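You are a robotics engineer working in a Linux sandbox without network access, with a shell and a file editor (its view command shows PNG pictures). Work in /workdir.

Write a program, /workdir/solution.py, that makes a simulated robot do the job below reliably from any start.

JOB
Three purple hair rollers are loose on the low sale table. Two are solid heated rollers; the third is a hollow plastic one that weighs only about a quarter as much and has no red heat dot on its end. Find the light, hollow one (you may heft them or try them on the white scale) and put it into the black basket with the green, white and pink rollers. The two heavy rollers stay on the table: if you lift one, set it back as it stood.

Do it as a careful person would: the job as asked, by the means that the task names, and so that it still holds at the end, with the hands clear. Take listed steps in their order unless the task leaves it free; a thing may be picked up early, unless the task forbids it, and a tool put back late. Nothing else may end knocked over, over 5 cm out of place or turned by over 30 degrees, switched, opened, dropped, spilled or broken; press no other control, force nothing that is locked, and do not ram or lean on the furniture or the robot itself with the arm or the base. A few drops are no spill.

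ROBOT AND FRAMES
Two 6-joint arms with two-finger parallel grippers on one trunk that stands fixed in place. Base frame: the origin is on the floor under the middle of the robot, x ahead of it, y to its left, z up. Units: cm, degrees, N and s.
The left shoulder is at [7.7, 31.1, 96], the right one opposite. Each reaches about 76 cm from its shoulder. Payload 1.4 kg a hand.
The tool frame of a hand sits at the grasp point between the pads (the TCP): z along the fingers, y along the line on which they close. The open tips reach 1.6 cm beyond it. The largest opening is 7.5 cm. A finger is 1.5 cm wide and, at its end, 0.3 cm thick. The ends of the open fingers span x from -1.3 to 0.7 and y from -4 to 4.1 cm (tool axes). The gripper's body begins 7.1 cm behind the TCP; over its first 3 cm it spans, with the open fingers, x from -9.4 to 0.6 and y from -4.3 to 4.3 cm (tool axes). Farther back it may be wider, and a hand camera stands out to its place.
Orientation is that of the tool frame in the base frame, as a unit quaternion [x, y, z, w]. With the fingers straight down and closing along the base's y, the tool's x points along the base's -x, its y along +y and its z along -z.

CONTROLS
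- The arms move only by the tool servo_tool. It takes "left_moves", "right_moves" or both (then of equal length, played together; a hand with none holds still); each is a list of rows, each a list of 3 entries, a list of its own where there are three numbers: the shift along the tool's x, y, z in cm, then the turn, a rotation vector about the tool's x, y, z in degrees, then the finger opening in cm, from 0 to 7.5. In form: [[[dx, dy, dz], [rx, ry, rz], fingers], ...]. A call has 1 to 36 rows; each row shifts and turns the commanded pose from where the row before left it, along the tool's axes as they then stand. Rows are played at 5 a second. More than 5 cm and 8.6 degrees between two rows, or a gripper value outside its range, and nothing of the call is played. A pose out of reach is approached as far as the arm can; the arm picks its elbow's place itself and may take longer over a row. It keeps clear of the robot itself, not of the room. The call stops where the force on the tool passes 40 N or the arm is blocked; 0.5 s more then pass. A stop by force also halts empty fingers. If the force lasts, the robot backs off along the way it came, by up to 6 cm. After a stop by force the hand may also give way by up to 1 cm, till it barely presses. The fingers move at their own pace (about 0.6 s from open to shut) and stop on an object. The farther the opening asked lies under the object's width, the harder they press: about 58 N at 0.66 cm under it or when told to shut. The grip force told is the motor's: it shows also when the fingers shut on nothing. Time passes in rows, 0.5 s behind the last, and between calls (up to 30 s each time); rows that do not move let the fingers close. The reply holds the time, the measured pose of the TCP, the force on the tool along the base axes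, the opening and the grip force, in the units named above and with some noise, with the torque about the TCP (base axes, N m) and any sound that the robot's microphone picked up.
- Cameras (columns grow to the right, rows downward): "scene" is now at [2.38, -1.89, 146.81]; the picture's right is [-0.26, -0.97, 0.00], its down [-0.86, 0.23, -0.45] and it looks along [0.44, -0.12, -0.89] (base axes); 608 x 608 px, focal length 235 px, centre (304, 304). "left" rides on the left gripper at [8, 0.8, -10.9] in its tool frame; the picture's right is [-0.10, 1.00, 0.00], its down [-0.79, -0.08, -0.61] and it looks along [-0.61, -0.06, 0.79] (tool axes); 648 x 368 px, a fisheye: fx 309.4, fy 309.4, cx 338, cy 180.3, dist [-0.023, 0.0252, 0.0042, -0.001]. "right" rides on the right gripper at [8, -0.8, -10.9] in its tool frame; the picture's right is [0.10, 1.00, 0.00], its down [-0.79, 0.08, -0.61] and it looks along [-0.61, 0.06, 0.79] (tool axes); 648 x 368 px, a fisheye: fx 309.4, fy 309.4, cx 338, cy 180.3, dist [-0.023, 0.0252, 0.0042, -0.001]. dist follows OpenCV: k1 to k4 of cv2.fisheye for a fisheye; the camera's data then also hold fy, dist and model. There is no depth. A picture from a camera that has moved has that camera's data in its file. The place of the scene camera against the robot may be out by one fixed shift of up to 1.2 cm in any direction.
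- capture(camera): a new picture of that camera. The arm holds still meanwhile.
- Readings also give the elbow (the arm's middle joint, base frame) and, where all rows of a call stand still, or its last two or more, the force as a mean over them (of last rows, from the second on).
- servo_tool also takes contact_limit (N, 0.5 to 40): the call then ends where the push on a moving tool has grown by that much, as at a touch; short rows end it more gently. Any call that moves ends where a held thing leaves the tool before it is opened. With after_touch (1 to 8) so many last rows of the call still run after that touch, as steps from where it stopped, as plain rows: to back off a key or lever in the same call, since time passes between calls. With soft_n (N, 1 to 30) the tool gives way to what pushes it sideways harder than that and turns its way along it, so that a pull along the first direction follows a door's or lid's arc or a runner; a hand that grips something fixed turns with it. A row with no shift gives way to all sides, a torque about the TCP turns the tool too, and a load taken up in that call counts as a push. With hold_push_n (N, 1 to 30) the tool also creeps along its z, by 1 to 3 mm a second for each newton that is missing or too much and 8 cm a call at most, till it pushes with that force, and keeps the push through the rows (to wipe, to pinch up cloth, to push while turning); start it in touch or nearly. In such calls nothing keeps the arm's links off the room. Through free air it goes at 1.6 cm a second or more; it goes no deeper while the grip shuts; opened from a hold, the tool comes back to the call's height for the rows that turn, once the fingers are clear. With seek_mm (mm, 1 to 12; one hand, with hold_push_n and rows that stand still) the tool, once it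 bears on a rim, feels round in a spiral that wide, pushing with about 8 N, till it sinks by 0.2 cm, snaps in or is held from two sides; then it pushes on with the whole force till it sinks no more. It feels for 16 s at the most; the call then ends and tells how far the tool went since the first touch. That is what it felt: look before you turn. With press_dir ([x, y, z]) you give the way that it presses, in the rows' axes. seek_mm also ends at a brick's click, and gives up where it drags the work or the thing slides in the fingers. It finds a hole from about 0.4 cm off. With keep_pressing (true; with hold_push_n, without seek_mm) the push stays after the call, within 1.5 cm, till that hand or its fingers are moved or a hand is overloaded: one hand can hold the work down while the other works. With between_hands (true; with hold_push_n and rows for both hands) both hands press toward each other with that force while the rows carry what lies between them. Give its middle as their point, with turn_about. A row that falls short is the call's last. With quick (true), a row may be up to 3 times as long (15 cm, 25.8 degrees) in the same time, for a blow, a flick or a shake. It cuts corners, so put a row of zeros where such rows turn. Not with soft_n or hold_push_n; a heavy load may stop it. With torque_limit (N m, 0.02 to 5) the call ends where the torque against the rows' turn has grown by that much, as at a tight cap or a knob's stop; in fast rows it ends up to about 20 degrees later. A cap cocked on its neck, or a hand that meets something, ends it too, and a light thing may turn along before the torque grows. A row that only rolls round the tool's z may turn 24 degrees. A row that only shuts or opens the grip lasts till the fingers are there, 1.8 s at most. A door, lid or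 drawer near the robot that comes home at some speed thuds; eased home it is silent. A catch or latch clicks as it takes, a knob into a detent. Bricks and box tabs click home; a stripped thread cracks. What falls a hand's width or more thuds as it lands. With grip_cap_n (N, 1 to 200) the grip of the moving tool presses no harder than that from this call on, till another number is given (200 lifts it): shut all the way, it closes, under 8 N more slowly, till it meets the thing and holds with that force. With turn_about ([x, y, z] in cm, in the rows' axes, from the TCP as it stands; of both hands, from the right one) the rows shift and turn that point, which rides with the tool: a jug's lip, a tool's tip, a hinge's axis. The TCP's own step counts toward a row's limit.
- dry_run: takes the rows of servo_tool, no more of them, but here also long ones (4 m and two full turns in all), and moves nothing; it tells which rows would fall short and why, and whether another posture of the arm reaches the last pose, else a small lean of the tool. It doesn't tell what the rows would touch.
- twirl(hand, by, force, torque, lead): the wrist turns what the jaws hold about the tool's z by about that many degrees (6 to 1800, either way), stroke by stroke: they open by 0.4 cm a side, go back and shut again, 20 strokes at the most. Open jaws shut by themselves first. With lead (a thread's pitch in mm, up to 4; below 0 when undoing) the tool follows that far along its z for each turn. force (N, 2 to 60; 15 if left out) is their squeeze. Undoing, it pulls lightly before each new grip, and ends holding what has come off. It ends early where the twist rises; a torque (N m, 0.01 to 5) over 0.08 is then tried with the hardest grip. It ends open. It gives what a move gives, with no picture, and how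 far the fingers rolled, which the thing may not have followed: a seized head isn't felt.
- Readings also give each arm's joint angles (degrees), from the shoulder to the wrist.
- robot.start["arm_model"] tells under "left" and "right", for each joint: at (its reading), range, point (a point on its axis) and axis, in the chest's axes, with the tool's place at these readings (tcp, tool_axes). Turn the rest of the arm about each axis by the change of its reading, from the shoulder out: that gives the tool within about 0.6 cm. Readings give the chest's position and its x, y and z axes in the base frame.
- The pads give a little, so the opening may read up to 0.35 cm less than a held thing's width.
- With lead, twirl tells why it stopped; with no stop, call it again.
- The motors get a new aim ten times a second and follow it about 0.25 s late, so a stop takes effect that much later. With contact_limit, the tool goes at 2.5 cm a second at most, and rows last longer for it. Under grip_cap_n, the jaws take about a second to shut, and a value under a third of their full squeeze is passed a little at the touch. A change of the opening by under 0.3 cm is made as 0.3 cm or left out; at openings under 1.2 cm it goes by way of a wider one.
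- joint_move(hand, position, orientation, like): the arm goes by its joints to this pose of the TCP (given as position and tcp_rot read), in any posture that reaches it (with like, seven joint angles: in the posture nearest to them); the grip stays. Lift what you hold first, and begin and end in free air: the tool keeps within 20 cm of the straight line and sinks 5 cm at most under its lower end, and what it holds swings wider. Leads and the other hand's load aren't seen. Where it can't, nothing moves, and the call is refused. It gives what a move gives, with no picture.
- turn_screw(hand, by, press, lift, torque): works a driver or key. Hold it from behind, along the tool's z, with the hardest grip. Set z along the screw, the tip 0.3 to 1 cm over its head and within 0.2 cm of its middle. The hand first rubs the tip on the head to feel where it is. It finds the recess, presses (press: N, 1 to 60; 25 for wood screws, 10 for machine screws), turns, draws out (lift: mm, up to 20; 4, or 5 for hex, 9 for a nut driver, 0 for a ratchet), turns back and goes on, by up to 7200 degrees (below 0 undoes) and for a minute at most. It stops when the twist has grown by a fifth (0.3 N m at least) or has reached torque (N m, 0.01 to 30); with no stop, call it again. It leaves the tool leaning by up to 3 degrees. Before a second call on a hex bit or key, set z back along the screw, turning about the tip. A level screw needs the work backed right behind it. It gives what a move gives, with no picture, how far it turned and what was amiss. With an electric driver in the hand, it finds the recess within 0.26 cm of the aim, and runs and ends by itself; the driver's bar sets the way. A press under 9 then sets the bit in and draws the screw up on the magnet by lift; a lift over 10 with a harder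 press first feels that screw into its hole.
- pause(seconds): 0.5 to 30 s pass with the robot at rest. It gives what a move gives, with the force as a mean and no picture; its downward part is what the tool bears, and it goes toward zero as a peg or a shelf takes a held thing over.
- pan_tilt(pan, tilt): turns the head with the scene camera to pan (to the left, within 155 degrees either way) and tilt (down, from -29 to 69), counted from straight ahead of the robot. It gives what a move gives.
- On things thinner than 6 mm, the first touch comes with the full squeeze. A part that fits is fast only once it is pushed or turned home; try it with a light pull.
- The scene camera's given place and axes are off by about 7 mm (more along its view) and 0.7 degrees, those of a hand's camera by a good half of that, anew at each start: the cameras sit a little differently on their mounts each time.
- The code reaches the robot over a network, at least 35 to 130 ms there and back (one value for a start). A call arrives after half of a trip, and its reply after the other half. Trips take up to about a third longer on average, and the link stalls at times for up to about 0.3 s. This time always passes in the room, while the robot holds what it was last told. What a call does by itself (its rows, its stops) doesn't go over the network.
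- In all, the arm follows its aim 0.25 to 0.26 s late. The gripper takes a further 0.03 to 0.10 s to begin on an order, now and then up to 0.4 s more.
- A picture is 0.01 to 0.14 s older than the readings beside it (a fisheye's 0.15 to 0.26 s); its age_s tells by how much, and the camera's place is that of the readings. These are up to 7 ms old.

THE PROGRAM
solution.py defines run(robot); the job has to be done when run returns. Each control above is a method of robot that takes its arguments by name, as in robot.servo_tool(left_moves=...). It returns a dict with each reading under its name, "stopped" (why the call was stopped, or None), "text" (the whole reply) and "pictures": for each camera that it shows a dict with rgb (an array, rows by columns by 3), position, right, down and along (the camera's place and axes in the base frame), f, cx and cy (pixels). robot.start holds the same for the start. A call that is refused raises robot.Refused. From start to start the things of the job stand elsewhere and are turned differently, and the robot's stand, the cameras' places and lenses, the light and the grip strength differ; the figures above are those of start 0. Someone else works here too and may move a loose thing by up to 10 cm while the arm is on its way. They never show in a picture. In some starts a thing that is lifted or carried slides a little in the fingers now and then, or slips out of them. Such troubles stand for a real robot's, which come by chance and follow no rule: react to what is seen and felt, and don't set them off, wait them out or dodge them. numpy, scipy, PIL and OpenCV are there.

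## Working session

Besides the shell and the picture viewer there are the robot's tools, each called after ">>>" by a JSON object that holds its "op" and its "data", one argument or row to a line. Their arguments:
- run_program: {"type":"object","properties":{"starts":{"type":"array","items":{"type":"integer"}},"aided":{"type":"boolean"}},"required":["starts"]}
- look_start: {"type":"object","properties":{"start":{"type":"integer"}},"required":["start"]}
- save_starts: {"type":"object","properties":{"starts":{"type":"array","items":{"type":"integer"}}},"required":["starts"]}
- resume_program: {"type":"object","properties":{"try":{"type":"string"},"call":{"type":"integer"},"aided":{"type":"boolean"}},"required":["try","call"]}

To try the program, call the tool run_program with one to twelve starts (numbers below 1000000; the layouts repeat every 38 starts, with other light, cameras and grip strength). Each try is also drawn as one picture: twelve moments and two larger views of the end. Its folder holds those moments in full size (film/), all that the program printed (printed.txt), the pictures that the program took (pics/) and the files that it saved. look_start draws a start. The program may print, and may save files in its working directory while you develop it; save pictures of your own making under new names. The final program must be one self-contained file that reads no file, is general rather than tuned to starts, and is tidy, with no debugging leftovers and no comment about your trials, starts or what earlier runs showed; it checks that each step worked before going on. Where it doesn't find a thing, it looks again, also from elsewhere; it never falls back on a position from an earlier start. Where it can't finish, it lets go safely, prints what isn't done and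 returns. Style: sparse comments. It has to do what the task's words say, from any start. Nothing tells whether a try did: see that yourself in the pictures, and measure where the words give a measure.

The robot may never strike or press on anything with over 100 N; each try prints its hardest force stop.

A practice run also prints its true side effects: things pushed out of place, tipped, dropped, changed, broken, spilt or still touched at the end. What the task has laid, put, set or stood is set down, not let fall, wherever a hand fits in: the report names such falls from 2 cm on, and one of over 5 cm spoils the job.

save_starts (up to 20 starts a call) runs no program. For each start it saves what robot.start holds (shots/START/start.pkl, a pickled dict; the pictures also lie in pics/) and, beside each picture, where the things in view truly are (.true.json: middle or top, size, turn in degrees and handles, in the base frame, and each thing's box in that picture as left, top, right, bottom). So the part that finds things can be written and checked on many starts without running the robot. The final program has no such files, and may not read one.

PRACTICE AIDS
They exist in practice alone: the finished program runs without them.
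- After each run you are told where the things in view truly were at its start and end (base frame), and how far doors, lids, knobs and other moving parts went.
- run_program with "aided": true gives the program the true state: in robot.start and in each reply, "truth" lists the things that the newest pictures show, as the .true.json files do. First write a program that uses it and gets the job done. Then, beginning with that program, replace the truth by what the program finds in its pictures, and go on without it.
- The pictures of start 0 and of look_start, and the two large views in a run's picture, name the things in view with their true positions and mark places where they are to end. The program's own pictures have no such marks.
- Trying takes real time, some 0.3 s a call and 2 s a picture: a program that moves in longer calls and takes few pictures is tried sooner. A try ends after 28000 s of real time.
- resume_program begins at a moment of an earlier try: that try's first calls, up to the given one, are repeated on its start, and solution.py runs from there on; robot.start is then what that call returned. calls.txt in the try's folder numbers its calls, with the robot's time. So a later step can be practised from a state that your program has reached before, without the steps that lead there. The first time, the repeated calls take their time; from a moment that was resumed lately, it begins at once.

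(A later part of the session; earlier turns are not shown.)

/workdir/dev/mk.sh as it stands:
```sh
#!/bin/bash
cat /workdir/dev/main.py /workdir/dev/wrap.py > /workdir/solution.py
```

```bash
cd /workdir; sed -n 991,1400p dev/main.py; dev/mk.sh
```

```text
        return place, cost(place[None])[0]

    def plan(self, relay_cost):
        """The next pick; also rates the table spots at which the roller could change hands."""
        world, roller = self.world, self.world.roller()
        lying = "hollow" in world.lying
        picks, finals, direct = [], [], []
        for hand in SIDE:
            for grips, grip_costs, firm in grip_choices(lying):
                limits = (self.square_heading(hand, grips[0]), 0) if lying else ()
                options = [(*self.picks(hand, roller.centre, grips, opening, *limits), opening)
                           for opening in {OPEN, release_opening(grips)}]
                put_costs = self.puts(hand, grips)[1] if firm else [UNREACHABLE] * len(grips)
                for k, put_cost in enumerate(put_costs):
                    headings, costs, opening = min(options, key=lambda option: option[1][k])
                    picks.append(Pick(costs[k] + grip_costs[k], hand, grips[k], headings[k], opening, firm))
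                    direct.append(picks[-1]._replace(cost=picks[-1].cost + put_cost))
                    finals.append(picks[-1]._replace(cost=grip_costs[k] + put_cost))

        def cheapest(options, count):
            return sorted(options, key=lambda option: option.cost)[:count]

        spots, inset = world.table
        free = world.distance(spots + (TABLE + 2) * UP, ("hollow",), table=False) > 4
        free &= world.outside_basket(spots + RIM * UP) > 3
        self.spots, relayed = spots[free], []
        if free.any():
            centres = self.spots + roller.centre[2] * UP
            self.onward = np.min([self.picks(final.hand, centres, final.grip, OPEN)[1] + final.cost
                                  for final in cheapest(finals, 4)], 0)
            self.onward += (relay_cost + 1.5 * np.exp(-inset[free] / 3)
                            + 0.004 * np.linalg.norm(centres - roller.centre, axis=1))
            for hand in SIDE:
                for pick in cheapest([pick for pick in picks if pick.hand == hand], 3):
                    costs = self.puts(hand, pick.grip, self.spots, 16)[1] + self.onward
                    relayed.append(pick._replace(cost=pick.cost + costs.min()))
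        return cheapest(direct + relayed, 1)[0]

    def place(self, hand, basket):
        """Where best to set the roller down as it is held now, and at what cost."""
        grip, options = self.world["grip"], []
        if basket:
            options.append(self.puts(hand, grip, None, 600))
        if len(self.spots):
            places, costs = self.puts(hand, grip, self.spots, 24)
            options.append((places, costs + np.minimum(self.onward, 10)))
        if not options:
            return np.zeros(5), UNREACHABLE
        places, costs = (np.concatenate(part) for part in zip(*options))
        return places[costs.argmin()], costs.min()

    def sweep(self, hand, start, end):
        """Poses from one to another: straight where the arm can, else by its joints."""
        twist = turn_between(start[1], end[1])
        count = int(max(np.linalg.norm(end[0] - start[0]) / 0.7, np.linalg.norm(twist) / 1.5)) + 2
        share = np.linspace(0, 1, count)[:, None]
        p, rot = start[0] + share * (end[0] - start[0]), start[1] @ turn(share * twist)
        margin = self.margin(hand, p, rot)
        if margin.min() < min(margin[0], margin[-1], 0.3) - 0.05:
            first, last = (self.joints(hand, *pose)[0] for pose in (start, end))
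            p, rot = corrected(hand, *links_for(hand, first + share * (last - first))[1:], self.world[hand])
        return p, rot

    def within_reach(self, hand, p, rot):
        nearer = p + np.arange(0, 16, 0.1)[:, None] * inward(hand, p, rot)
        return nearer[np.argmax(self.margin(hand, nearer, rot[None]) > 0.2)], rot

    def route(self, hand, start, end, opening):
        """Waypoints to a pose, by the lowest way that keeps clear of things."""
        balls = self.carried(hand, opening)

        def gaps(waypoints):
            legs = [self.sweep(hand, a, b) for a, b in zip([start] + waypoints, waypoints)]
            return np.concatenate([self.clearance(balls, *leg) for leg in legs])

        def aloft(pose, height):
            if height <= pose[0][2]:
                return []
            return [self.within_reach(hand, *raised(*pose, lift))
                    for lift in np.arange(height - pose[0][2], 0, -5)[::-1]]

        ends = min(self.clearance(balls, *start), self.clearance(balls, *end))
        rated = []
        for height in (0, *np.arange(TABLE + 8, TABLE + 27, 2)):
            rise, fall = aloft(start, height), aloft(end, height)[::-1]
            waypoints = rise + fall + [end]
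            cruise = self.clearance(balls, *self.sweep(hand, (rise or [start])[-1], (fall + [end])[0]))
            worst = min(gaps(waypoints).min() - min(ends, 1.5) + 0.3, cruise.min() - 2)
            if worst >= 0:
                return waypoints
            rated.append((worst, waypoints))
        return max(rated, key=lambda option: option[0])[1]


# Doing it

class Job:
    def __init__(self, robot):
        self.robot = robot
        self.readings = dict(robot.start)
        self.world = World()
        self.planner = Planner(self.world)
        self.fingers = {hand: OPEN for hand in SIDE}
        self.lead = {hand: np.zeros(6) for hand in SIDE}
        self.firm = True
        self.toward = self.readings["head pan, tilt"][0]
        self.mounts = {"scene": (np.zeros(3), np.eye(3))}
        for hand in SIDE:
            (p, rot), picture = self.reading(hand), robot.start["pictures"][hand]
            self.mounts[hand] = rot.T @ (picture["position"] - p), rot.T @ picture_axes(picture)

    def reading(self, hand):
        return (np.array(self.readings[hand + "_position"], float),
                Rotation.from_quat(self.readings[hand + "_tcp_rot"]).as_matrix())

    def pose(self, hand):
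        return corrected(hand, *self.reading(hand), self.world[hand])

    def opening(self, hand):
        return self.readings[hand + "_opening"]

    def servo(self, hand, rows, **options):
        for k in range(0, len(rows), 36):
            reply = self.robot.servo_tool(**{hand + "_moves": rows[k:k + 36]}, **options)
            self.readings.update(reply)
            if reply["stopped"]:
                self.lead[hand] = np.zeros(6)
            if self.world.holder == hand and self.opening(hand) < 2.5:
                self.world.holder = None
                raise Retry("the roller slipped out of the fingers")
            if reply["stopped"]:
                raise Retry("the move was " + reply["stopped"])

    def move(self, hand, waypoints, step=2.5, start=None):
        """Through true tool poses at about `step` cm a row, leading each joint by its play."""
        legs = [self.planner.sweep(hand, a, b) for a, b in zip([start or self.pose(hand)] + waypoints, waypoints)]
        p, rot = (np.concatenate(part) for part in zip(*legs))
        effort = np.maximum(np.linalg.norm(np.diff(p, axis=0), axis=1) / step,
                            np.linalg.norm(turn_between(rot[:-1], rot[1:]), axis=1) / (2 * step))
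        effort = np.r_[0, np.cumsum(effort + 1e-6)]
        share = np.linspace(0, 1, int(1.3 * effort[-1]) + 4)
        share -= 0.6 * np.sin(2 * np.pi * share) / (2 * np.pi)
        joints = np.array([np.interp(share * effort[-1], effort, joint) for joint in self.planner.joints(hand, p, rot)[0].T]).T
        leads = [self.lead[hand]]
        for change in np.diff(joints, axis=0):
            leads.append(np.clip(leads[-1] + 8 * change, -JOINT_PLAY, JOINT_PLAY))
        self.lead[hand] = leads[-1]
        self.world.loosen(hand, [0.1 + 0.009 * step * effort[-1]] * 3 + [0.2 + 0.018 * step * effort[-1]] * 3)
        self.servo(hand, self.rows(hand, joints + leads) + [self.rest(hand)])

    def rows(self, hand, joints):
        _, p, rot = links_for(hand, joints)
        shifts = apply(rot[:-1].swapaxes(1, 2), np.diff(p, axis=0))
        return [[shift.tolist(), twist.tolist(), self.fingers[hand]]
                for shift, twist in zip(shifts, turn_between(rot[:-1], rot[1:]))]

    def rest(self, hand):
        return [[0, 0, 0], [0, 0, 0], self.fingers[hand]]

    def step(self, hand, pose):
        """A short, slow move; it is taken back if the hand is held up or down."""
        before = self.pose(hand)
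        if np.linalg.norm(pose[0] - before[0]) > 8 or np.linalg.norm(turn_between(before[1], pose[1])) > 18:
            raise Retry("the hand is too far from its aim")
        balls = np.vstack(hand_parts(hand, self.opening(hand)))
        if self.planner.clearance(balls, *pose, ("hollow",)) < LEAST_GAP - 0.3:
            raise Retry("there is no room for the hand")
        self.move(hand, [pose], 0.8)
        if (self.pose(hand)[0][2] - pose[0][2]) * np.sign(before[0][2] - pose[0][2]) > 1.7:
            self.move(hand, [before], 0.8, start=pose)
            raise Retry("something is in the hand's way")

    def descend(self, hand, target, lifts, slant, watch=()):
        """Down to `target()`; each step also makes up for the last, so the joints need not reverse."""
        for _ in range(3):
            for lift in lifts:
                self.step(hand, self.planner.within_reach(hand, *raised(*target(lift > 0), lift, slant)))
                self.look_around(hand, watch)
            miss = self.pose(hand)[0] - self.planner.within_reach(hand, *target())[0]
            if abs(miss[2]) < 0.35 and np.hypot(miss[0], miss[1]) < 0.55:
                break
            lifts = (0,) if miss[2] > 0.2 else (2.2, 0.9, 0)
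        if np.linalg.norm(self.pose(hand)[0] - target()[0]) > 0.9:
            raise Retry("the hand does not get to its aim")

    def go(self, hand, waypoints, step):
        self.move(hand, waypoints, step)
        if np.linalg.norm(self.pose(hand)[0] - waypoints[-1][0]) > 3:
            raise Retry("the hand stopped short")

    def withdraw(self, hand):
        """Straight up, till the hand and what it holds are above everything on the table."""
        p, rot = self.pose(hand)
        balls = self.planner.carried(hand, self.opening(hand))
        lift = RIM + 0.5 - (p[2] + balls[:, :3] @ rot[2] - balls[:, 3]).min()
        if lift > 0.5:
            self.go(hand, [self.planner.within_reach(hand, *raised(p, rot, part))
                           for part in np.arange(lift, 0, -3)[::-1]], 1.0)

    def travel(self, hand, pose):
        self.go(hand, self.planner.route(hand, self.pose(hand), pose, self.opening(hand)),
                1.8 if self.world.holder == hand else 2.5)

    def set_fingers(self, hand, opening, force=GRIP_FORCE):
        """The joints' lead is taken out first, or the jolt of the fingers lets the arm sink by it."""
        joints = joints_for(hand, *self.reading(hand))[0]
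        rows = self.rows(hand, joints + [self.lead[hand], np.zeros(6)])
        self.lead[hand], self.fingers[hand] = np.zeros(6), round(float(opening), 1)
        self.servo(hand, rows + [self.rest(hand)] * 2, grip_cap_n=force)

    def view(self, camera):
        """A new picture, less what the arms cover."""
        world = self.world
        view = View(camera, self.robot.capture(camera=camera)["pictures"][camera], self.mounts[camera])
        groups = []
        for hand in SIDE:
            own = hand == camera
            world.frames[hand] = view.frame if own else self.reading(hand)
            p, rot = corrected(hand, *world.frames[hand], world[hand])
            parts = hand_parts(hand, self.opening(hand))[:3 if own else None]
            groups += [np.c_[p + part[:, :3] @ rot.T, part[:, 3] + (0.25 if own else 0.5)] for part in parts]
            if not own:
                groups += arm_parts(hand, joints_for(hand, *self.reading(hand))[0])
        return view.without(groups, world.eye(view))

    def look(self, camera, watch=()):
        view = self.view(camera)
        if camera == self.world.holder:
            self.world.measure_grip(view)
        lost = self.world.update(view, watch)
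        if lost:
            raise Retry("not where it was: " + ", ".join(lost))
        return view

    def look_around(self, hand, watch):
        """With all three cameras; gives the working hand's view."""
        world = self.world
        own = self.look(hand, watch)
        self.look("scene", watch)
        view = self.view(OTHER[hand])
        if world.agrees(view) and world.missing(world.unladen(view), watch, watch):
            raise Retry("not where it was: " + ", ".join(watch))
        return own

    def park(self, hand):
        """Beside the head camera's line of sight to the table, the hand camera facing it."""
        base, sign = arm_base(hand), SIDE[hand]
        aside = sign * base @ level(self.toward + 90)
        swing = self.toward + sign * np.degrees(np.arcsin(np.clip((32 - aside) / 28, -1, 0.7)))
        p = base + 31 * level(swing) + 7 * UP
        facing = np.clip(bearing(65 * level(self.toward + 10) - p), swing - 50, swing + 50)
        if np.linalg.norm(self.pose(hand)[0] - p) > 4:
            self.travel(hand, (p, tool_axes(facing, 32)))

    def survey(self):
        """With the hands aside, find everything; look from elsewhere for what is missing."""
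        world = self.world
        pan, tilt = self.readings["head pan, tilt"]
        for k, offset in enumerate((0, 0, -20, 20, -40, 40)):
            if k:
                if "basket" in world.known:
                    self.toward = float(np.clip(bearing(world["basket"]) + offset / 3, -50, 10))
                    pan = self.toward
                self.readings.update(self.robot.pan_tilt(pan=float(pan + offset), tilt=52))
                world.loosen("scene", [0.5] * 3 + [0.3] * 3)
            for hand in SIDE:
                if hand != world.holder or k > 1:
                    self.park(hand)
            find = world.find_again if world.table else world.find_first
            if find([self.view(camera) for camera in self.mounts]):
                return
        if not (world.table and "basket" in world.known and (world.holder or "hollow" in world.known)):
            raise GiveUp("could not find the basket and the hollow roller")

    def pick(self, plan):
        world, planner, hand = self.world, self.planner, plan.hand

        def target(adjust=False):
            nonlocal plan
            plan = planner.adjusted_pick(plan) if adjust else plan
            return planner.pick_pose(world.roller().centre, plan.heading, plan.grip)

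        self.set_fingers(hand, plan.opening)
        lift = TABLE + 12.5 - world.roller().centre[2] - np.linalg.norm(plan.grip[:3])
        self.travel(hand, planner.within_reach(hand, *raised(*target(), lift, 1.0)))
        if world.dot_score(self.look_around(hand, ["hollow"]), "hollow") > CLEAR_DOT:
            world.table = None
            raise Retry("this roller has a red dot")
        self.descend(hand, target, (6, 3.5, 1.2, 0)["hollow" not in world.lying:], 1.0, ["hollow"])
        self.set_fingers(hand, 0, GRIP_FORCE if plan.firm else PINCH_FORCE)
        p, rot = self.pose(hand)
        grip = np.r_[rot.T @ (world.roller().centre - p) * [1, 0, 1], plan.grip[3:]]
        if not -1.5 < self.opening(hand) - held_width(grip) < 0.6:
            raise Retry("the fingers did not close on the roller")
        self.step(hand, planner.within_reach(hand, *raised(p, rot, 2.8)))
        world.reset("grip", grip, [0.5, 0.4, 0.5, 2.5, 1])
        world.known.discard("hollow")
        world.holder, self.firm = hand, plan.firm

    def put(self, hand, basket):
        world, planner = self.world, self.planner

        def target(adjust=False):
            nonlocal place, cost
            place, cost = planner.adjusted_put(hand, place) if adjust else (place, cost)
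            if cost > UNREACHABLE / 2:
                raise Retry("there is no way to set the roller down as it is held")
            return planner.put_pose(place, world["grip"])

        self.look(hand)
        for _ in range(3):
            grip = world["grip"]
            place, cost = planner.place(hand, basket)
            inside = world.outside_basket(world.in_basket_frame(place[0], place[1])) < 0
            lifts = (8.8, 7.3, 3.5, 1.2, 0) if inside else (2.8, 1.2, 0)
            watch = ["basket"] if inside else []
            self.travel(hand, planner.within_reach(hand, *raised(*target(), lifts[0])))
            self.look_around(hand, watch)
            if np.all(abs(world["grip"] - grip) < [0.6, 0.6, 0.6, 6, 6]):
                break
        self.descend(hand, target, lifts[1:], 0.0, watch)
        self.let_go(hand)

    def let_go(self, hand):
        world = self.world
        p, rot = self.pose(hand)
        centre, axis = held_pose(world["grip"])
        world.holder = None
        world.reset("hollow", [*(p + rot @ centre)[:2], bearing(rot @ axis)], [0.7, 0.7, 10])
        world.known.add("hollow")
        world.lying -= {"hollow"}
        if abs(rot[2] @ axis) < 0.5:
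            world.lying.add("hollow")
        self.set_fingers(hand, release_opening(world["grip"]))
        self.withdraw(hand)

    def back_off(self):
        for hand in SIDE:
            if hand != self.world.holder and self.fingers[hand] == 0 and self.opening(hand) > 1:
                self.set_fingers(hand, min(self.opening(hand) + SLACK, OPEN))
            p, rot = self.pose(hand)
            if self.planner.joints(hand, p, rot)[1] < 0.05:
                self.servo(hand, [[(0.6 * inward(hand, p, rot) @ rot).tolist(), *self.rest(hand)[1:]]])
            self.withdraw(hand)

    def delivered(self):
        return self.world.outside_basket(self.world.roller().centre) < -1

    def do(self):
        world = self.world
        puts, troubled = 0, False
        for _ in range(12):
            try:
                if troubled:
                    self.back_off()
                self.survey()
                if not world.holder:
                    if self.delivered():
                        return
                    plan = self.planner.plan(0.3 + puts)
                    if plan.cost > UNREACHABLE / 2:
                        raise GiveUp("the hollow roller is out of reach")
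                    self.pick(plan)
                self.put(world.holder, basket=self.firm)
                puts, troubled = puts + self.firm, False
            except Retry as trouble:
                print("Trying again:", trouble)
                troubled = True
        raise GiveUp("the hollow roller is still not in the basket")

    def stand_down(self):
        """Leave whatever is held on the table and take the hands away."""
        for action in (self.back_off, lambda: self.world.holder and self.put(self.world.holder, basket=False),
                       lambda: [self.park(hand) for hand in SIDE if hand != self.world.holder]):
            try:
                action()
            except (Retry, self.robot.Refused) as trouble:
                print("While standing down:", trouble)


def run(robot):
    job = Job(robot)
    try:
        job.do()
        print("Done: the hollow roller is in the basket.")
    except (GiveUp, robot.Refused) as trouble:
        job.stand_down()
        print("Not done:", trouble)
```

>>> {"op": "run_program", "data": {
  "starts": [77,78,97,102,103,104,106,107,108,109]
}}

```text
start 77: the program ran to its end; ended at 123 s after 89 calls; force stops 0; side effects: none; picture: runs/022_start77/film.png
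truly, at the start (base frame, cm): hair roller middle [70.9, 17.9, 73.2], turned 110.0 degrees; roller basket middle [69.4, -6.2, 75.0], turned -103.0 degrees; heated roller middle [63.3, 20.6, 73.0], turned 3.0 degrees; heated roller middle [80.5, 20.7, 73.0], turned -125.0 degrees; hair net box middle [20.4, 66.8, 88.5], turned 4.0 degrees; hair clip box middle [9.6, 65.4, 86.7], turned 7.0 degrees; perm rod box middle [-2.4, 64.0, 85.0], turned 9.0 degrees
truly, at the end (base frame, cm): hair roller middle [68.5, -9.3, 73.5], turned 94.0 degrees; roller basket middle [69.4, -6.2, 75.0], turned -103.0 degrees; heated roller middle [63.3, 20.6, 73.0], turned 3.0 degrees; heated roller middle [80.5, 20.7, 73.0], turned -125.0 degrees
Done: the hollow roller is in the basket.
calls 89 pictures 59 t 122.2

start 78: the program ran to its end; ended at 118 s after 89 calls; force stops 0; side effects: none; picture: runs/022_start78/film.png
truly, at the start (base frame, cm): hair roller middle [69.3, 8.1, 73.2], turned 105.0 degrees; roller basket middle [68.0, -10.5, 75.0], turned 93.0 degrees; heated roller middle [64.0, 15.9, 73.0], turned -159.0 degrees; heated roller middle [81.5, 13.9, 73.0], turned -172.0 degrees; hair roller middle [64.6, -13.4, 73.5], turned 93.0 degrees; hair roller middle [65.0, -18.7, 73.5], turned 93.0 degrees; hair roller middle [64.0, -2.8, 73.5], turned 93.0 degrees
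truly, at the end (base frame, cm): hair roller middle [67.3, -8.3, 73.5], turned 140.0 degrees; roller basket middle [68.0, -10.5, 75.0], turned 93.0 degrees; heated roller middle [64.0, 15.9, 73.0], turned -159.0 degrees; heated roller middle [81.5, 13.9, 73.0], turned -172.0 degrees; hair net box middle [33.9, 66.3, 88.5], turned 0.0 degrees; hair net box middle [35.0, 66.4, 118.0], turned 3.0 degrees; hair clip box middle [23.0, 65.9, 86.7], turned 3.0 degrees; hair clip box middle [24.1, 65.6, 121.5], turned 4.0 degrees; hair roller middle [65.0, -18.7, 73.5], turned 93.0 degrees
Done: the hollow roller is in the basket.
calls 89 pictures 59 t 117.5

start 97: the program ran to its end; ended at 117 s after 89 calls; force stops 0; side effects: none; picture: runs/022_start97/film.png
truly, at the start (base frame, cm): hair roller middle [66.2, 12.1, 73.2], turned 155.0 degrees; roller basket middle [64.0, -13.4, 75.0], turned 10.0 degrees; heated roller middle [58.6, 13.5, 73.0], turned 157.0 degrees; heated roller middle [80.1, 6.8, 73.0], turned -153.0 degrees; hair roller middle [55.5, -11.3, 73.5], turned 10.0 degrees; hair roller middle [56.7, -18.2, 73.5], turned 10.0 degrees; hair roller middle [60.7, -10.4, 73.5], turned 10.0 degrees; hair roller middle [61.9, -17.3, 73.5], turned 10.0 degrees
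truly, at the end (base frame, cm): hair roller middle [66.9, -13.0, 73.5], turned 162.0 degrees; roller basket middle [64.0, -13.4, 75.0], turned 10.0 degrees; heated roller middle [58.6, 13.5, 73.0], turned 157.0 degrees; heated roller middle [80.1, 6.8, 73.0], turned -153.0 degrees; hair net box middle [37.9, 65.7, 88.5], turned -5.0 degrees; hair net box middle [39.1, 65.7, 118.0], turned -1.0 degrees; hair clip box middle [27.0, 66.1, 86.7], turned -2.0 degrees; hair clip box middle [28.1, 65.7, 121.5], turned 0.0 degrees; hair roller middle [56.7, -18.2, 73.5], turned 10.0 degrees; hair roller middle [55.5, -11.3, 73.5], turned 10.0 degrees; perm rod box middle [15.9, 66.6, 119.7], turned 0.0 degrees; hair roller middle [61.9, -17.3, 73.5], turned 10.0 degrees; perm rod box middle [15.0, 66.5, 85.0], turned 0.0 degrees; hair roller middle [60.7, -10.4, 73.5], turned 10.0 degrees
Done: the hollow roller is in the basket.
calls 89 pictures 59 t 116.8

start 102: the program ran to its end; ended at 105 s after 79 calls; force stops 0; side effects: none; picture: runs/022_start102/film.png
truly, at the start (base frame, cm): hair roller middle [63.8, 3.2, 73.2], turned -107.0 degrees; roller basket middle [64.2, -16.2, 75.0], turned 74.0 degrees; heated roller middle [70.5, 6.6, 73.0], turned -73.0 degrees; heated roller middle [77.9, 9.0, 73.0], turned 160.0 degrees; hair clip box middle [29.7, 64.7, 86.7], turned -4.0 degrees; hair net box middle [40.6, 63.9, 88.5], turned -7.0 degrees; hair clip box middle [30.8, 64.3, 121.5], turned -3.0 degrees; perm rod box middle [17.7, 65.6, 85.0], turned -2.0 degrees; hair net box middle [41.7, 63.8, 118.0], turned -4.0 degrees; hair bead box middle [4.4, 66.6, 88.5], turned -7.0 degrees; hair roller middle [58.7, -23.0, 73.5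], turned 74.0 degrees; hair roller middle [60.1, -17.9, 73.5], turned 74.0 degrees; hair roller middle [62.9, -7.7, 73.5], turned 74.0 degrees; hair roller middle [65.4, -24.9, 73.5], turned 74.0 degrees
truly, at the end (base frame, cm): hair roller middle [65.0, -14.1, 73.5], turned -122.0 degrees; roller basket middle [64.2, -16.2, 75.0], turned 74.0 degrees; heated roller middle [70.5, 6.6, 73.0], turned -73.0 degrees; heated roller middle [77.9, 9.0, 73.0], turned 160.0 degrees; hair net box middle [40.6, 63.9, 88.5], turned -7.0 degrees; hair roller middle [58.7, -23.0, 73.5], turned 74.0 degrees; hair net box middle [41.7, 63.8, 118.0], turned -4.0 degrees
Trying again: not where it was: hollow
Done: the hollow roller is in the basket.
calls 79 pictures 53 t 104.4

start 103: the program ran to its end; ended at 165 s after 116 calls; force stops 0; side effects: none; picture: runs/022_start103/film.png
truly, at the start (base frame, cm): hair roller middle [69.4, 6.7, 73.2], turned -83.0 degrees; roller basket middle [60.1, -13.4, 75.0], turned -3.0 degrees; heated roller middle [58.7, 2.3, 73.0], turned -96.0 degrees; heated roller middle [76.1, 5.1, 73.0], turned 145.0 degrees; hair roller middle [52.0, -16.5, 73.5], turned -3.0 degrees; hair roller middle [52.3, -9.5, 73.5], turned -3.0 degrees; hair roller middle [57.3, -16.8, 73.5], turned -3.0 degrees; hair roller middle [57.6, -9.8, 73.5], turned -3.0 degrees; hair roller middle [67.9, -17.3, 73.5], turned -3.0 degrees
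truly, at the end (base frame, cm): hair roller middle [63.1, -13.3, 73.5], turned -73.0 degrees; roller basket middle [60.1, -13.4, 75.0], turned -3.0 degrees; heated roller middle [58.7, 2.3, 73.0], turned -96.0 degrees; heated roller middle [76.1, 5.1, 73.0], turned 145.0 degrees; hair roller middle [52.0, -16.5, 73.5], turned -3.0 degrees; hair net box middle [39.5, 64.1, 118.0], turned -2.0 degrees; hair net box middle [38.4, 64.2, 88.5], turned -5.0 degrees; hair roller middle [57.3, -16.8, 73.5], turned -3.0 degrees
truly, parts that move: dye scale tare button slides from 0 (shut) to 2 (open) mm: -0 at the start, -0 to -0 on the way, -0 at the end
Trying again: the fingers did not close on the roller
Done: the hollow roller is in the basket.
calls 116 pictures 77 t 164.4

start 104: the program ran to its end; ended at 73 s after 53 calls; force stops 0; side effects: none; picture: runs/022_start104/film.png
truly, at the start (base frame, cm): hair roller middle [66.7, -47.7, 73.2], turned 78.0 degrees; roller basket middle [38.9, -56.1, 75.0], turned 83.0 degrees; heated roller middle [44.5, -30.9, 73.0], turned 108.0 degrees; heated roller middle [74.2, -57.6, 73.0], turned 19.0 degrees; hair bead box middle [47.5, 50.0, 88.5], turned -50.0 degrees; hair bead box middle [48.0, 49.3, 118.0], turned -46.0 degrees; hair roller middle [36.4, -47.8, 73.5], turned 83.0 degrees; perm rod box middle [56.5, 40.2, 85.0], turned -45.0 degrees; hair roller middle [43.4, -48.7, 73.5], turned 83.0 degrees; perm rod box middle [57.3, 39.6, 119.7], turned -46.0 degrees; hair pin box middle [40.4, 58.2, 86.7], turned -48.0 degrees; hair roller middle [35.1, -58.3, 73.5], turned 83.0 degrees; hair roller middle [42.0, -59.2, 73.5], turned 83.0 degrees; hair clip box middle [64.7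, 31.3, 86.7], turned -47.0 degrees; hair roller middle [34.4, -63.6, 73.5], turned 83.0 degrees; hair net box middle [32.9, 66.2, 88.5], turned -45.0 degrees
truly, at the end (base frame, cm): hair roller middle [39.3, -53.0, 73.5], turned 11.0 degrees; roller basket middle [38.9, -56.1, 75.0], turned 83.0 degrees; heated roller middle [44.5, -30.9, 73.0], turned 108.0 degrees; heated roller middle [74.2, -57.6, 73.0], turned 19.0 degrees; hair net box middle [72.0, 23.3, 88.5], turned -50.0 degrees; hair roller middle [34.4, -63.6, 73.5], turned 83.0 degrees
truly, parts that move: dye scale tare button slides from 0 (shut) to 2 (open) mm: -0 at the start, -0 to -0 on the way, -0 at the end
Done: the hollow roller is in the basket.
calls 53 pictures 34 t 72.3

start 106: the program ran to its end; ended at 71 s after 51 calls; force stops 0; side effects: none; picture: runs/022_start106/film.png
truly, at the start (base frame, cm): hair roller middle [61.7, 9.4, 73.2], turned 74.0 degrees; roller basket middle [54.8, -17.7, 75.0], turned 162.0 degrees; heated roller middle [50.5, 8.2, 73.0], turned -69.0 degrees; heated roller middle [71.9, 3.6, 73.0], turned -28.0 degrees; hair clip box middle [27.6, 67.1, 86.7], turned -6.0 degrees; hair net box middle [38.5, 65.9, 88.5], turned -9.0 degrees; hair net box middle [39.6, 65.8, 118.0], turned -6.0 degrees; perm rod box middle [15.6, 68.4, 85.0], turned -4.0 degrees; hair roller middle [46.2, -18.6, 73.5], turned 162.0 degrees; hair roller middle [48.4, -11.9, 73.5], turned 162.0 degrees; hair bead box middle [2.4, 69.7, 88.5], turned -8.0 degrees; hair roller middle [56.3, -21.9, 73.5], turned 162.0 degrees; hair roller middle [58.5, -15.2, 73.5], turned 162.0 degrees
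truly, at the end (base frame, cm): hair roller middle [52.3, -17.0, 73.5], turned 74.0 degrees; roller basket middle [54.8, -17.7, 75.0], turned 162.0 degrees; heated roller middle [50.5, 8.2, 73.0], turned -69.0 degrees; heated roller middle [71.9, 3.6, 73.0], turned -28.0 degrees; hair roller middle [46.2, -18.6, 73.5], turned 162.0 degrees; hair roller middle [56.3, -21.9, 73.5], turned 162.0 degrees; hair roller middle [48.4, -11.9, 73.5], turned 162.0 degrees; hair net box middle [39.6, 65.8, 118.0], turned -6.0 degrees; hair net box middle [38.5, 65.9, 88.5], turned -9.0 degrees; hair roller middle [61.4, -23.5, 73.5], turned 162.0 degrees; hair roller middle [58.5, -15.2, 73.5], turned 162.0 degrees; hair clip box middle [28.7, 66.6, 121.5], turned -4.0 degrees; hair clip box middle [27.6, 67.1, 86.7], turned -6.0 degrees; hair roller middle [63.5, -16.8, 73.5], turned 162.0 degrees
Done: the hollow roller is in the basket.
calls 51 pictures 34 t 70.3

start 107: the program ran to its end; ended at 170 s after 143 calls; force stops 0; side effects: none; picture: runs/022_start107/film.png
truly, at the start (base frame, cm): hair roller middle [73.0, 12.1, 73.2], turned 94.0 degrees; roller basket middle [60.7, -10.9, 75.0], turned -3.0 degrees; heated roller middle [65.7, 11.8, 73.0], turned -102.0 degrees; heated roller middle [86.2, 10.0, 73.0], turned 146.0 degrees; hair clip box middle [24.5, 65.7, 86.7], turned -3.0 degrees; hair net box middle [35.4, 65.0, 88.5], turned -6.0 degrees; hair net box middle [36.5, 65.0, 118.0], turned -3.0 degrees; perm rod box middle [12.5, 66.5, 85.0], turned -1.0 degrees; hair roller middle [52.6, -14.0, 73.5], turned -3.0 degrees; hair roller middle [52.9, -7.0, 73.5], turned -3.0 degrees; hair roller middle [57.9, -14.3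, 73.5], turned -3.0 degrees; hair roller middle [58.2, -7.3, 73.5], turned -3.0 degrees
truly, at the end (base frame, cm): hair roller middle [63.6, -9.6, 73.5], turned 100.0 degrees; roller basket middle [60.5, -10.0, 75.0], turned 0.0 degrees; heated roller middle [65.7, 11.9, 73.0], turned -100.0 degrees; heated roller middle [86.2, 10.0, 73.0], turned 146.0 degrees; hair net box middle [35.4, 65.0, 88.5], turned -6.0 degrees; hair net box middle [36.5, 65.0, 118.0], turned -3.0 degrees; hair clip box middle [24.5, 65.7, 86.7], turned -3.0 degrees; hair clip box middle [25.6, 65.3, 121.5], turned -2.0 degrees; hair roller middle [52.5, -13.5, 73.5], turned 0.0 degrees; hair roller middle [57.8, -13.5, 73.5], turned 0.0 degrees; hair roller middle [52.5, -6.5, 73.5], turned 0.0 degrees; perm rod box middle [13.4, 66.6, 119.7], turned -2.0 degrees; perm rod box middle [12.5, 66.5, 85.0], turned -1.0 degrees; hair roller middle [57.1, -6.4, 73.5], turned 0.0 degrees
truly, parts that move: dye scale tare button slides from 0 (shut) to 2 (open) mm: -0 at the start, -0 to -0 on the way, -0 at the end
Trying again: not where it was: hollow
Trying again: the hand does not get to its aim
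Trying again: the hand stopped short
Done: the hollow roller is in the basket.
calls 143 pictures 97 t 170.2

start 108: the program ran to its end; ended at 91 s after 63 calls; force stops 0; side effects: none; picture: runs/022_start108/film.png
truly, at the start (base frame, cm): hair roller middle [65.5, 9.4, 73.2], turned -11.0 degrees; roller basket middle [58.1, -13.2, 75.0], turned -178.0 degrees; heated roller middle [48.5, 12.1, 73.0], turned -140.0 degrees; heated roller middle [86.0, 6.5, 73.0], turned -87.0 degrees; hair roller middle [50.1, -10.0, 73.5], turned -178.0 degrees; hair roller middle [50.4, -17.0, 73.5], turned -178.0 degrees; hair roller middle [60.7, -9.6, 73.5], turned -178.0 degrees
truly, at the end (base frame, cm): hair roller middle [55.0, -12.3, 73.5], turned -14.0 degrees; roller basket middle [58.1, -13.2, 75.0], turned -178.0 degrees; heated roller middle [48.5, 12.1, 73.0], turned -140.0 degrees; heated roller middle [86.0, 6.5, 73.0], turned -87.0 degrees; hair net box middle [35.1, 66.5, 88.5], turned -6.0 degrees; hair roller middle [50.4, -17.0, 73.5], turned -178.0 degrees; hair net box middle [36.2, 66.4, 118.0], turned -3.0 degrees; hair roller middle [50.1, -10.0, 73.5], turned -178.0 degrees; hair clip box middle [24.2, 67.2, 86.7], turned -3.0 degrees; hair clip box middle [25.3, 66.8, 121.5], turned -2.0 degrees; hair roller middle [61.0, -16.6, 73.5], turned -178.0 degrees; hair roller middle [60.7, -9.6, 73.5], turned -178.0 degrees; hair roller middle [66.3, -16.4, 73.5], turned -178.0 degrees; perm rod box middle [13.2, 68.0, 119.7], turned -2.0 degrees
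Trying again: not where it was: hollow
Done: the hollow roller is in the basket.
calls 63 pictures 41 t 90.4

start 109: the program ran to its end; ended at 71 s after 51 calls; force stops 0; side effects: none; picture: runs/022_start109/film.png
truly, at the start (base frame, cm): hair roller middle [55.9, 9.4, 73.2], turned 80.0 degrees; roller basket middle [60.2, -17.5, 75.0], turned -98.0 degrees; heated roller middle [49.6, 1.7, 73.0], turned 36.0 degrees; heated roller middle [76.9, 10.9, 73.0], turned 172.0 degrees; hair clip box middle [28.1, 66.4, 86.7], turned -5.0 degrees; hair net box middle [38.9, 65.3, 88.5], turned -8.0 degrees; hair net box middle [40.1, 65.2, 118.0], turned -5.0 degrees; perm rod box middle [16.1, 67.5, 85.0], turned -3.0 degrees; hair bead box middle [2.8, 68.6, 88.5], turned -8.0 degrees; hair roller middle [55.7, -24.8, 73.5], turned -98.0 degrees; hair roller middle [57.1, -14.3, 73.5], turned -98.0 degrees; hair roller middle [57.9, -9.1, 73.5], turned -98.0 degrees
truly, at the end (base frame, cm): hair roller middle [59.6, -20.2, 73.5], turned 132.0 degrees; roller basket middle [60.2, -17.5, 75.0], turned -98.0 degrees; heated roller middle [49.6, 1.7, 73.0], turned 36.0 degrees; heated roller middle [76.9, 10.9, 73.0], turned 172.0 degrees; hair roller middle [55.7, -24.8, 73.5], turned -98.0 degrees; hair net box middle [38.9, 65.3, 88.5], turned -8.0 degrees; hair net box middle [40.1, 65.2, 118.0], turned -5.0 degrees
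truly, parts that move: dye scale tare button slides from 0 (shut) to 2 (open) mm: -0 at the start, -0 to -0 on the way, -0 at the end
Done: the hollow roller is in the basket.
calls 51 pictures 34 t 70.4
```

```bash
cd /workdir/dev; cat lg.sh; W=190 ./lg.sh 022_start107 1 145 | grep -v "idle\|see scene\|   fit " | head -190
```

```text
#!/bin/bash
# lg.sh run from to
f=$(ls -d /workdir/runs/$1*/log.txt | head -1)
awk -v a=${2:-0} -v b=${3:-9999} '{ if (match($0,/^#[0-9]+/)) n=substr($0,2,RLENGTH-1)+0; if (n>=a && n<=b) print }' $f | sed -E 's/ +/ /g; s/\[ /[/g; s/ \]/]/g; s/ lost  ?(grip|hollow)/ \1/; s/ [0-9.]+s err/ err/; s/gf [0-9.]+ //' | awk '/^ (miss|fit|presence)/{printf "%s |", $0; next} {printf "\n%s", $0}' | cut -c1-${W:-230}

#1 t=3.8 left 16 rows -> [36.24, 36.22, 103.2] op 7.5 F [2.0, 1.9, 1.2]  miss [-0.11 -0.08 0.2] 0.4 gap 21.54 slack 2.24 |
< route 0.0s [36.96 -28.46 103.]
#2 t=8.2 right 19 rows -> [36.94, -28.52, 102.72] op 7.5 F [-2.2, 1.6, -0.9]  miss [-0.02 -0.06 -0.28] 0.5 gap 21.05 slack 2.10 |
< identify True -0.030 0.135 0.038 fit basket 143/144 |
< identify True -0.109 0.436 0.123 fit basket 143/144 |
< plan 3.0s left cost 2.25 grip [1.2 0. 0.9 53. 0.] heading -17 op 7.5
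> pick
#6 t=13.5 left 3 rows -> [36.31, 36.37, 103.03] op 7.5 F [-2.9, -2.0, -3.1] 
< route 0.0s [66.85 12.75 82.5]
#7 t=19.3 left 26 rows -> [65.34, 13.53, 81.43] op 7.5 F [-5.2, 2.2, 0.7]  miss [-0.26 -0.28 -0.15] 0.6 gap 3.03 slack 6.35 | fit hollow 20/23 |
#8 see left err [-0.21 -0.89 0.18 -3.38 -0.03 1.66] hollow [72.89 10.92 73.2] fit hollow 0/0 |
< adjust [-0.02 1.16] cost 0.72 -> 0.41
#11 t=23.2 left 13 rows -> [69.55, 12.85, 77.32] op 7.5 F [-5.8, 1.6, 2.0]  miss [0.27 0.04 0.26] 0.4 gap 2.78 slack 3.63 | fit hollow 22/27 |
#12 see left err [-0.42 -0.95 0.39 -3.13 -0.19 1.73] hollow [73.06 11.02 73.2] fit hollow 0/0 |
#15 t=26.3 left 9 rows -> [71.49, 12.31, 74.52] op 7.5 F [-15.1, 3.6, 3.2]  miss [-0.05 -0.13 -0.09] 0.2 gap 1.69 slack 1.59 | fit hollow 13/23 |
#16 see left err [-0.19 -0.64 0.18 -3.19 -0.24 1.69] hollow [73.06 10.95 73.2] fit hollow 0/0 |
#19 t=28.7 left 6 rows -> [72.13, 11.3, 73.72] op 7.5 F [-8.3, 1.6, 2.2]  miss [-0.09 -0.5 0.11] 0.5 gap 1.66 slack 0.57 | fit hollow 13/25 |
#20 see left err [0.19 -0.16 0.03 -3.12 -0.32 1.91] hollow [73.04 10.59 73.2] fit hollow 0/0 |
#23 t=32.9 left 3 rows -> [72.12, 11.69, 73.53] op 4.14 F [-3.9, 0.9, 0.7] 
#24 t=35.1 left 8 rows -> [72.08, 12.13, 75.99] op 4.14 F [9.1, -0.7, -3.0]  miss [-0.06 0.45 -0.32] 0.5 gap 3.08 slack 1.32 |
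> put left
< measure_grip 0.0s [1.03 -0. 0.7 54.16 0.]
#25 see left err [0.14 -0.2 0.05 -2.99 -0.53 1.93] lost 
< place 0.3s [-11.03 19.22 -26.41 0. 0.] cost 1.64
< route 0.0s [73.12 11.7 79.] [73.12 11.7 84.] [50.61 8.12 84.] [50.61 8.12 79.] [50.61 8.12 77.25]
#26 t=42.1 left 30 rows -> [49.66, 8.56, 76.24] op 4.14 F [-2.2, 1.3, 1.8]  miss [0.02 -0.16 -0.08] 0.3 gap 3.33 slack 5.24 |
< measure_grip 0.0s [1.03 -0. 0.7 54.16 0.]
#27 see left err [-0.06 -0.38 0.28 -3.43 -1.1 2.12] lost 
#30 t=44.7 left 7 rows -> [49.91, 9.02, 74.37] op 4.14 F [-2.7, 0.2, 2.0]  miss [0.01 0.02 0.1] 0.3 gap 3.67 slack 5.11 |
< measure_grip 0.0s [0.99 0.03 0.61 54.22 -0.]
#31 see left err [-0.38 -0.43 0.54 -3.27 -1.19 2.17] lost 
#34 t=47.3 left 6 rows -> [50.18, 9.22, 73.06] op 4.14 F [-1.4, 1.0, 2.7]  miss [0.13 -0.03 0.09] 0.2 gap 2.93 slack 5.09 |
< measure_grip 0.0s [0.94 0.01 0.81 54.07 -0.]
#35 see left err [-0.49 -0.48 0.57 -3.19 -1.13 2.23] lost 
> let_go left
#38 t=49.3 left 3 rows -> [50.14, 9.15, 73.05] op 5.84 F [0.1, 1.5, -0.6] 
#39 t=52.5 left 13 rows -> [50.42, 9.1, 80.67] op 5.84 F [3.6, -2.4, -4.0]  miss [0.21 -0.01 0.15] 0.4 gap 3.20 slack 5.20 |
> survey
< route 0.0s [36.35 36.3 103.]
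#40 t=57.6 left 23 rows -> [35.31, 36.46, 101.96] op 5.84 F [-3.2, -2.5, -1.9]  miss [-0.12 -0.03 -0.16] 0.6 gap 21.18 slack 2.01 | fit basket 141/144 |
< identify True -0.158 0.433 0.114 fit basket 141/144 |
< plan 6.0s right cost 1.12 grip [0.73 0. 1.31 29. 0.] heading 57 op 7.5
> pick
#44 t=66.2 right 3 rows -> [36.86, -28.45, 102.74] op 7.5 F [-1.3, 0.2, -2.0] 
< route 0.0s [48.56 4.61 82.5]
#45 t=71.8 right 25 rows -> [48.84, 4.02, 82.9] op 7.5 F [-4.7, -3.7, -0.1]  miss [0.18 -0. 0.41] 0.6 gap 3.21 slack 4.17 | fit hollow 33/33 |
#46 see right err [-0.18 -1.1 -0.19 -1.93 0.73 1.19] hollow [50.5 7.74 73.2] fit hollow 15/15 |
#49 t=75.4 right 12 rows -> [49.43, 6.79, 78.24] op 7.5 F [-2.7, -3.4, 0.2]  miss [0.05 0.07 0.09] 0.4 gap 2.46 slack 3.11 | presence hollow absent |
#50 see right err [-0.15 -1.11 -0.2 -1.95 0.74 1.2] lost ['hollow']
PRINT Trying again: not where it was: hollow
> back_off
#51 t=78.0 right 9 rows -> [49.35, 6.53, 81.76] op 7.5 F [2.6, 2.9, -1.9]  miss [-0.08 -0.27 -0.32] 0.6 gap 3.18 slack 3.45 |
> survey
< route 0.0s [36.96 -28.46 103.]
#52 t=83.7 right 26 rows -> [36.36, -27.53, 102.99] op 7.5 F [-0.2, 0.9, -1.4]  miss [-0.03 0.05 0.01] 0.7 gap 21.34 slack 2.01 | fit basket 144/144 |
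< identify True -0.084 0.432 0.108 fit basket 144/144 |
< plan 4.9s left cost 2.53 grip [2.38 0. 1.27 62. 0.] heading -93 op 7.5
> pick
#56 t=92.2 left 3 rows -> [35.35, 36.43, 102.01] op 7.5 F [-0.5, 0.6, -1.9] 
< route 0.0s [56.47 8.11 82.5]
#57 t=97.5 left 24 rows -> [55.31, 9.17, 82.02] op 7.5 F [-5.8, -0.1, 0.5]  miss [-0.02 0.1 0.07] 0.8 gap 3.53 slack 2.75 | fit hollow 23/23 |
#58 see left err [-0.87 -1.42 0.31 -3.12 -0.2 2.02] hollow [56.22 2.28 73.2] fit hollow 30/30 |
#61 t=100.8 left 10 rows -> [56.24, 7.03, 78.96] op 7.5 F [-7.4, 1.0, 1.8]  miss [0.14 -0.04 0.08] 0.3 gap 3.36 slack 2.51 | fit hollow 30/30 |
#62 see left err [-0.72 -1.44 0.33 -3.05 -0.07 2.04] hollow [56.19 2.32 73.2] fit hollow 25/25 |
#65 t=103.8 left 9 rows -> [55.7, 5.09, 76.38] op 7.5 F [-5.7, 0.7, 2.2]  miss [-0.15 -0.01 -0.16] 0.4 gap 3.15 slack 2.76 | fit hollow 37/38 |
#66 see left err [-0.8 -1.53 0.48 -2.98 0.04 1.86] hollow [56.25 2.33 73.2] fit hollow 16/18 |
#69 t=106.2 left 6 rows -> [56.25, 4.14, 75.5] op 7.5 F [-0.4, -0.2, 1.2]  miss [0.29 0.04 0.32] 0.7 gap 2.49 slack 2.60 | fit hollow 37/38 |
#70 see left err [-0.76 -1.44 0.48 -2.94 0.13 1.9] hollow [56.18 2.29 73.2] fit hollow 12/17 |
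#73 t=110.2 left 3 rows -> [56.04, 4.23, 75.2] op 4.3 F [-1.7, 0.3, -0.6] 
#74 t=112.3 left 8 rows -> [56.09, 4.35, 77.84] op 4.3 F [6.9, -0.8, -2.8]  miss [0.04 0.13 -0.16] 0.8 gap 2.68 slack 2.72 |
> put left fit grip 27/32 |
< measure_grip 0.0s [2.23 -0.52 1.47 62.25 0.01]
#75 see left err [-0.8 -1.45 0.47 -2.94 0.12 1.87] lost 
< place 0.3s [1.59 -0.09 -64.8 0. 1.09] cost 1.64
< route 0.1s [56.37 2.68 83.] [56.37 2.68 88.] [62.46 -11.31 88.] [62.46 -11.31 84.99]
#76 t=118.2 left 24 rows -> [62.39, -9.75, 84.02] op 4.3 F [-6.4, 4.4, 0.9]  miss [-0.09 -0.15 0.39] 0.6 gap 1.96 slack 2.08 | fit grip 23/32 |
< measure_grip 0.0s [2.22 -0.53 1.49 62.67 0.07] fit basket 42/48 |
#77 see left err [-0.79 -1.32 0.6 -2.63 0.55 1.83] lost  fit basket 105/105 |
< adjust [-0.11 -0.01 0.94 0.13 -2.05] cost 1.78 -> 1.63
#80 t=120.7 left 6 rows -> [62.39, -9.96, 82.45] op 4.3 F [-1.8, 1.1, 1.8]  miss [0.05 -0.05 0.16] 0.3 gap 1.72 slack 1.53 | fit grip 7/18 |
< measure_grip 0.0s [2.24 -0.53 1.45 62.71 0.06] fit basket 0/0 |
#81 see left err [-0.84 -1.3 0.57 -2.7 0.57 1.79] lost  fit basket 102/104 |
< adjust [-0.05 0.03 0.23 0.15 -0.3] cost 1.95 -> 1.73
#84 t=123.9 left 10 rows -> [61.97, -9.96, 78.33] op 4.3 F [-7.1, 3.9, 1.3]  miss [-0.23 -0.11 -0.09] 0.7 gap 1.53 slack 1.07 |
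< measure_grip 0.0s [2.02 -0.53 1.36 62.63 0.07] fit basket 0/0 |
#85 see left err [-0.78 -1.31 0.61 -2.73 0.54 1.84] lost  fit basket 83/87 |
#88 t=126.5 left 7 rows -> [62.19, -10.12, 76.21] op 4.3 F [-6.9, 3.2, 2.1]  miss [0.02 -0.28 0.09] 0.4 gap 0.66 slack 0.66 |
< measure_grip 0.0s [2.02 -0.53 1.36 62.63 0.07] fit basket 0/0 |
#89 see left err [-0.79 -1.31 0.61 -2.73 0.55 1.83] lost  fit basket 76/82 |
#92 t=128.8 left 6 rows -> [62.58, -10.02, 75.93] op 4.3 F [-6.7, 2.8, 3.0]  miss [0.38 -0.16 1.01] 1.6 gap 0.55 slack 0.45 |
< measure_grip 0.0s [2.02 -0.53 1.36 62.63 0.07] fit basket 0/0 |
#93 see left err [-0.78 -1.31 0.61 -2.72 0.54 1.84] lost  fit basket 80/84 |
#96 t=130.9 left 5 rows -> [62.66, -10.05, 75.75] op 4.3 F [-3.4, 2.0, 3.7]  miss [0.44 -0.3 0.85] 1.9 gap 0.32 slack 0.50 |
< measure_grip 0.0s [2.02 -0.53 1.36 62.63 0.07] fit basket 0/0 |
#97 see left err [-0.78 -1.31 0.61 -2.72 0.54 1.85] lost  fit basket 77/82 |
#100 t=133.2 left 5 rows -> [62.69, -9.82, 75.7] op 4.3 F [1.8, -1.2, 3.0]  miss [0.47 -0.14 0.79] 1.6 gap 0.45 slack 0.53 |
< measure_grip 0.0s [2.02 -0.53 1.36 62.63 0.07] fit basket 0/0 |
#101 see left err [-0.78 -1.31 0.61 -2.72 0.54 1.85] lost  fit basket 82/86 |
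PRINT Trying again: the hand does not get to its aim
> back_off
#104 t=137.2 left 15 rows -> [62.32, -9.07, 81.7] op 4.3 F [6.7, -4.0, -2.2]  miss [-0.37 0.76 -3.13] 5.5 gap 2.32 slack 1.20 |
PRINT Trying again: the hand stopped short
> back_off
#105 t=139.4 left 8 rows -> [62.5, -9.06, 85.07] op 4.3 F [7.4, -4.2, -1.7]  miss [0.15 0.03 0.25] 0.6 gap 3.62 slack 1.46 |
> survey fit basket 105/105 |
> put left fit grip 20/32 |
< measure_grip 0.0s [2.21 -0.52 1.44 62.77 0.02]
#109 see left err [-0.58 -1.12 0.45 -2.5 1.16 1.85] lost 
< place 0.3s [1.94 -0.05 -62.65 0. 0.] cost 1.49
< route 0.0s [62.55 -10.63 84.93]
#110 t=143.4 left 5 rows -> [62.0, -9.69, 83.97] op 4.3 F [8.9, -4.4, -2.5]  miss [-0.19 -0.22 0.17] 0.6 gap 1.95 slack 2.39 | fit grip 22/32 |
< measure_grip 0.0s [2.22 -0.53 1.45 62.93 0.04] fit basket 41/50 |
#111 see left err [-0.81 -1.22 0.67 -2.77 1.13 1.65] lost  fit basket 102/103 |
< adjust [-0.08 -0.11 0.38 0.15 -1.64] cost 1.64 -> 1.33
#114 t=145.8 left 6 rows -> [62.34, -9.28, 82.34] op 4.3 F [-4.7, 1.4, 1.2]  miss [-0.04 0.05 0.06] 0.5 gap 1.87 slack 2.05 | fit grip 7/18 |
< measure_grip 0.0s [2.24 -0.53 1.47 63.23 0.1] fit basket 0/0 |
#115 see left err [-0.93 -1.3 0.65 -2.82 1.22 1.61] lost  fit basket 102/104 |
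< adjust [-0.01 -0.03 -1.05 -0.36 0.26] cost 1.33 -> 1.18
#118 t=149.0 left 10 rows -> [62.38, -9.25, 78.65] op 4.3 F [-4.3, 1.2, 1.7]  miss [-0.01 0.01 -0.03] 0.4 gap 1.78 slack 1.30 |
< measure_grip 0.0s [2.48 -0.54 1.65 63.41 0.18] fit basket 0/0 |
#119 see left err [-0.97 -1.38 0.63 -2.81 1.2 1.59] lost  fit basket 88/89 |
#122 t=151.6 left 7 rows -> [61.95, -9.34, 76.02] op 4.3 F [-4.8, 3.2, 1.7]  miss [-0.38 -0.13 -0.37] 0.8 gap 0.73 slack 1.07 |
< measure_grip 0.0s [2.48 -0.54 1.66 63.61 0.18] fit basket 0/0 |
#123 see left err [-0.96 -1.4 0.63 -2.82 1.2 1.59] lost  fit basket 78/81 |
#126 t=153.7 left 5 rows -> [62.77, -9.42, 75.79] op 4.3 F [-7.4, 3.7, 2.9]  miss [0.38 -0.16 0.62] 1.2 gap 0.53 slack 0.66 |
< measure_grip 0.0s [2.48 -0.54 1.66 63.61 0.18] fit basket 0/0 |
#127 see left err [-0.96 -1.4 0.63 -2.82 1.2 1.59] lost  fit basket 79/85 |
#130 t=155.8 left 5 rows -> [62.87, -9.29, 75.8] op 4.3 F [7.5, -3.2, -2.1]  miss [0.47 -0.08 0.64] 1.3 gap 0.60 slack 0.70 |
< measure_grip 0.0s [2.48 -0.54 1.66 63.61 0.18] fit basket 0/0 |
#131 see left err [-0.96 -1.4 0.63 -2.82 1.2 1.59] lost  fit basket 84/89 |
#134 t=157.9 left 5 rows -> [62.55, -9.37, 75.72] op 4.3 F [7.6, -3.9, -0.8]  miss [0.16 -0.21 0.55] 1.0 gap 0.49 slack 0.78 |
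< measure_grip 0.0s [2.48 -0.54 1.66 63.61 0.18] fit basket 0/0 |
#135 see left err [-0.96 -1.39 0.63 -2.81 1.2 1.6] lost  fit basket 82/86 |
> let_go left
#138 t=159.8 left 3 rows -> [62.59, -9.2, 75.62] op 5.81 F [1.3, -0.2, 0.7] 
#139 t=163.0 left 13 rows -> [62.43, -8.6, 81.42] op 5.81 F [7.0, -3.0, -1.5]  miss [-0.18 0.62 -1.59] 2.8 gap 2.34 slack 1.76 |
> survey
< route 0.0s [36.35 36.3 103.]
#140 t=170.2 left 33 rows -> [36.2, 36.69, 102.7] op 5.81 F [-1.6, -1.5, -2.0]  miss [-0.07 -0.15 0.47] 0.5 gap 21.82 slack 1.96 | fit basket 143/144 |
< identify False -0.096 0.239 -0.106
PRINT Done: the hollow roller is in the basket.
PRINT calls 143 pictures 97 t 170.2
```

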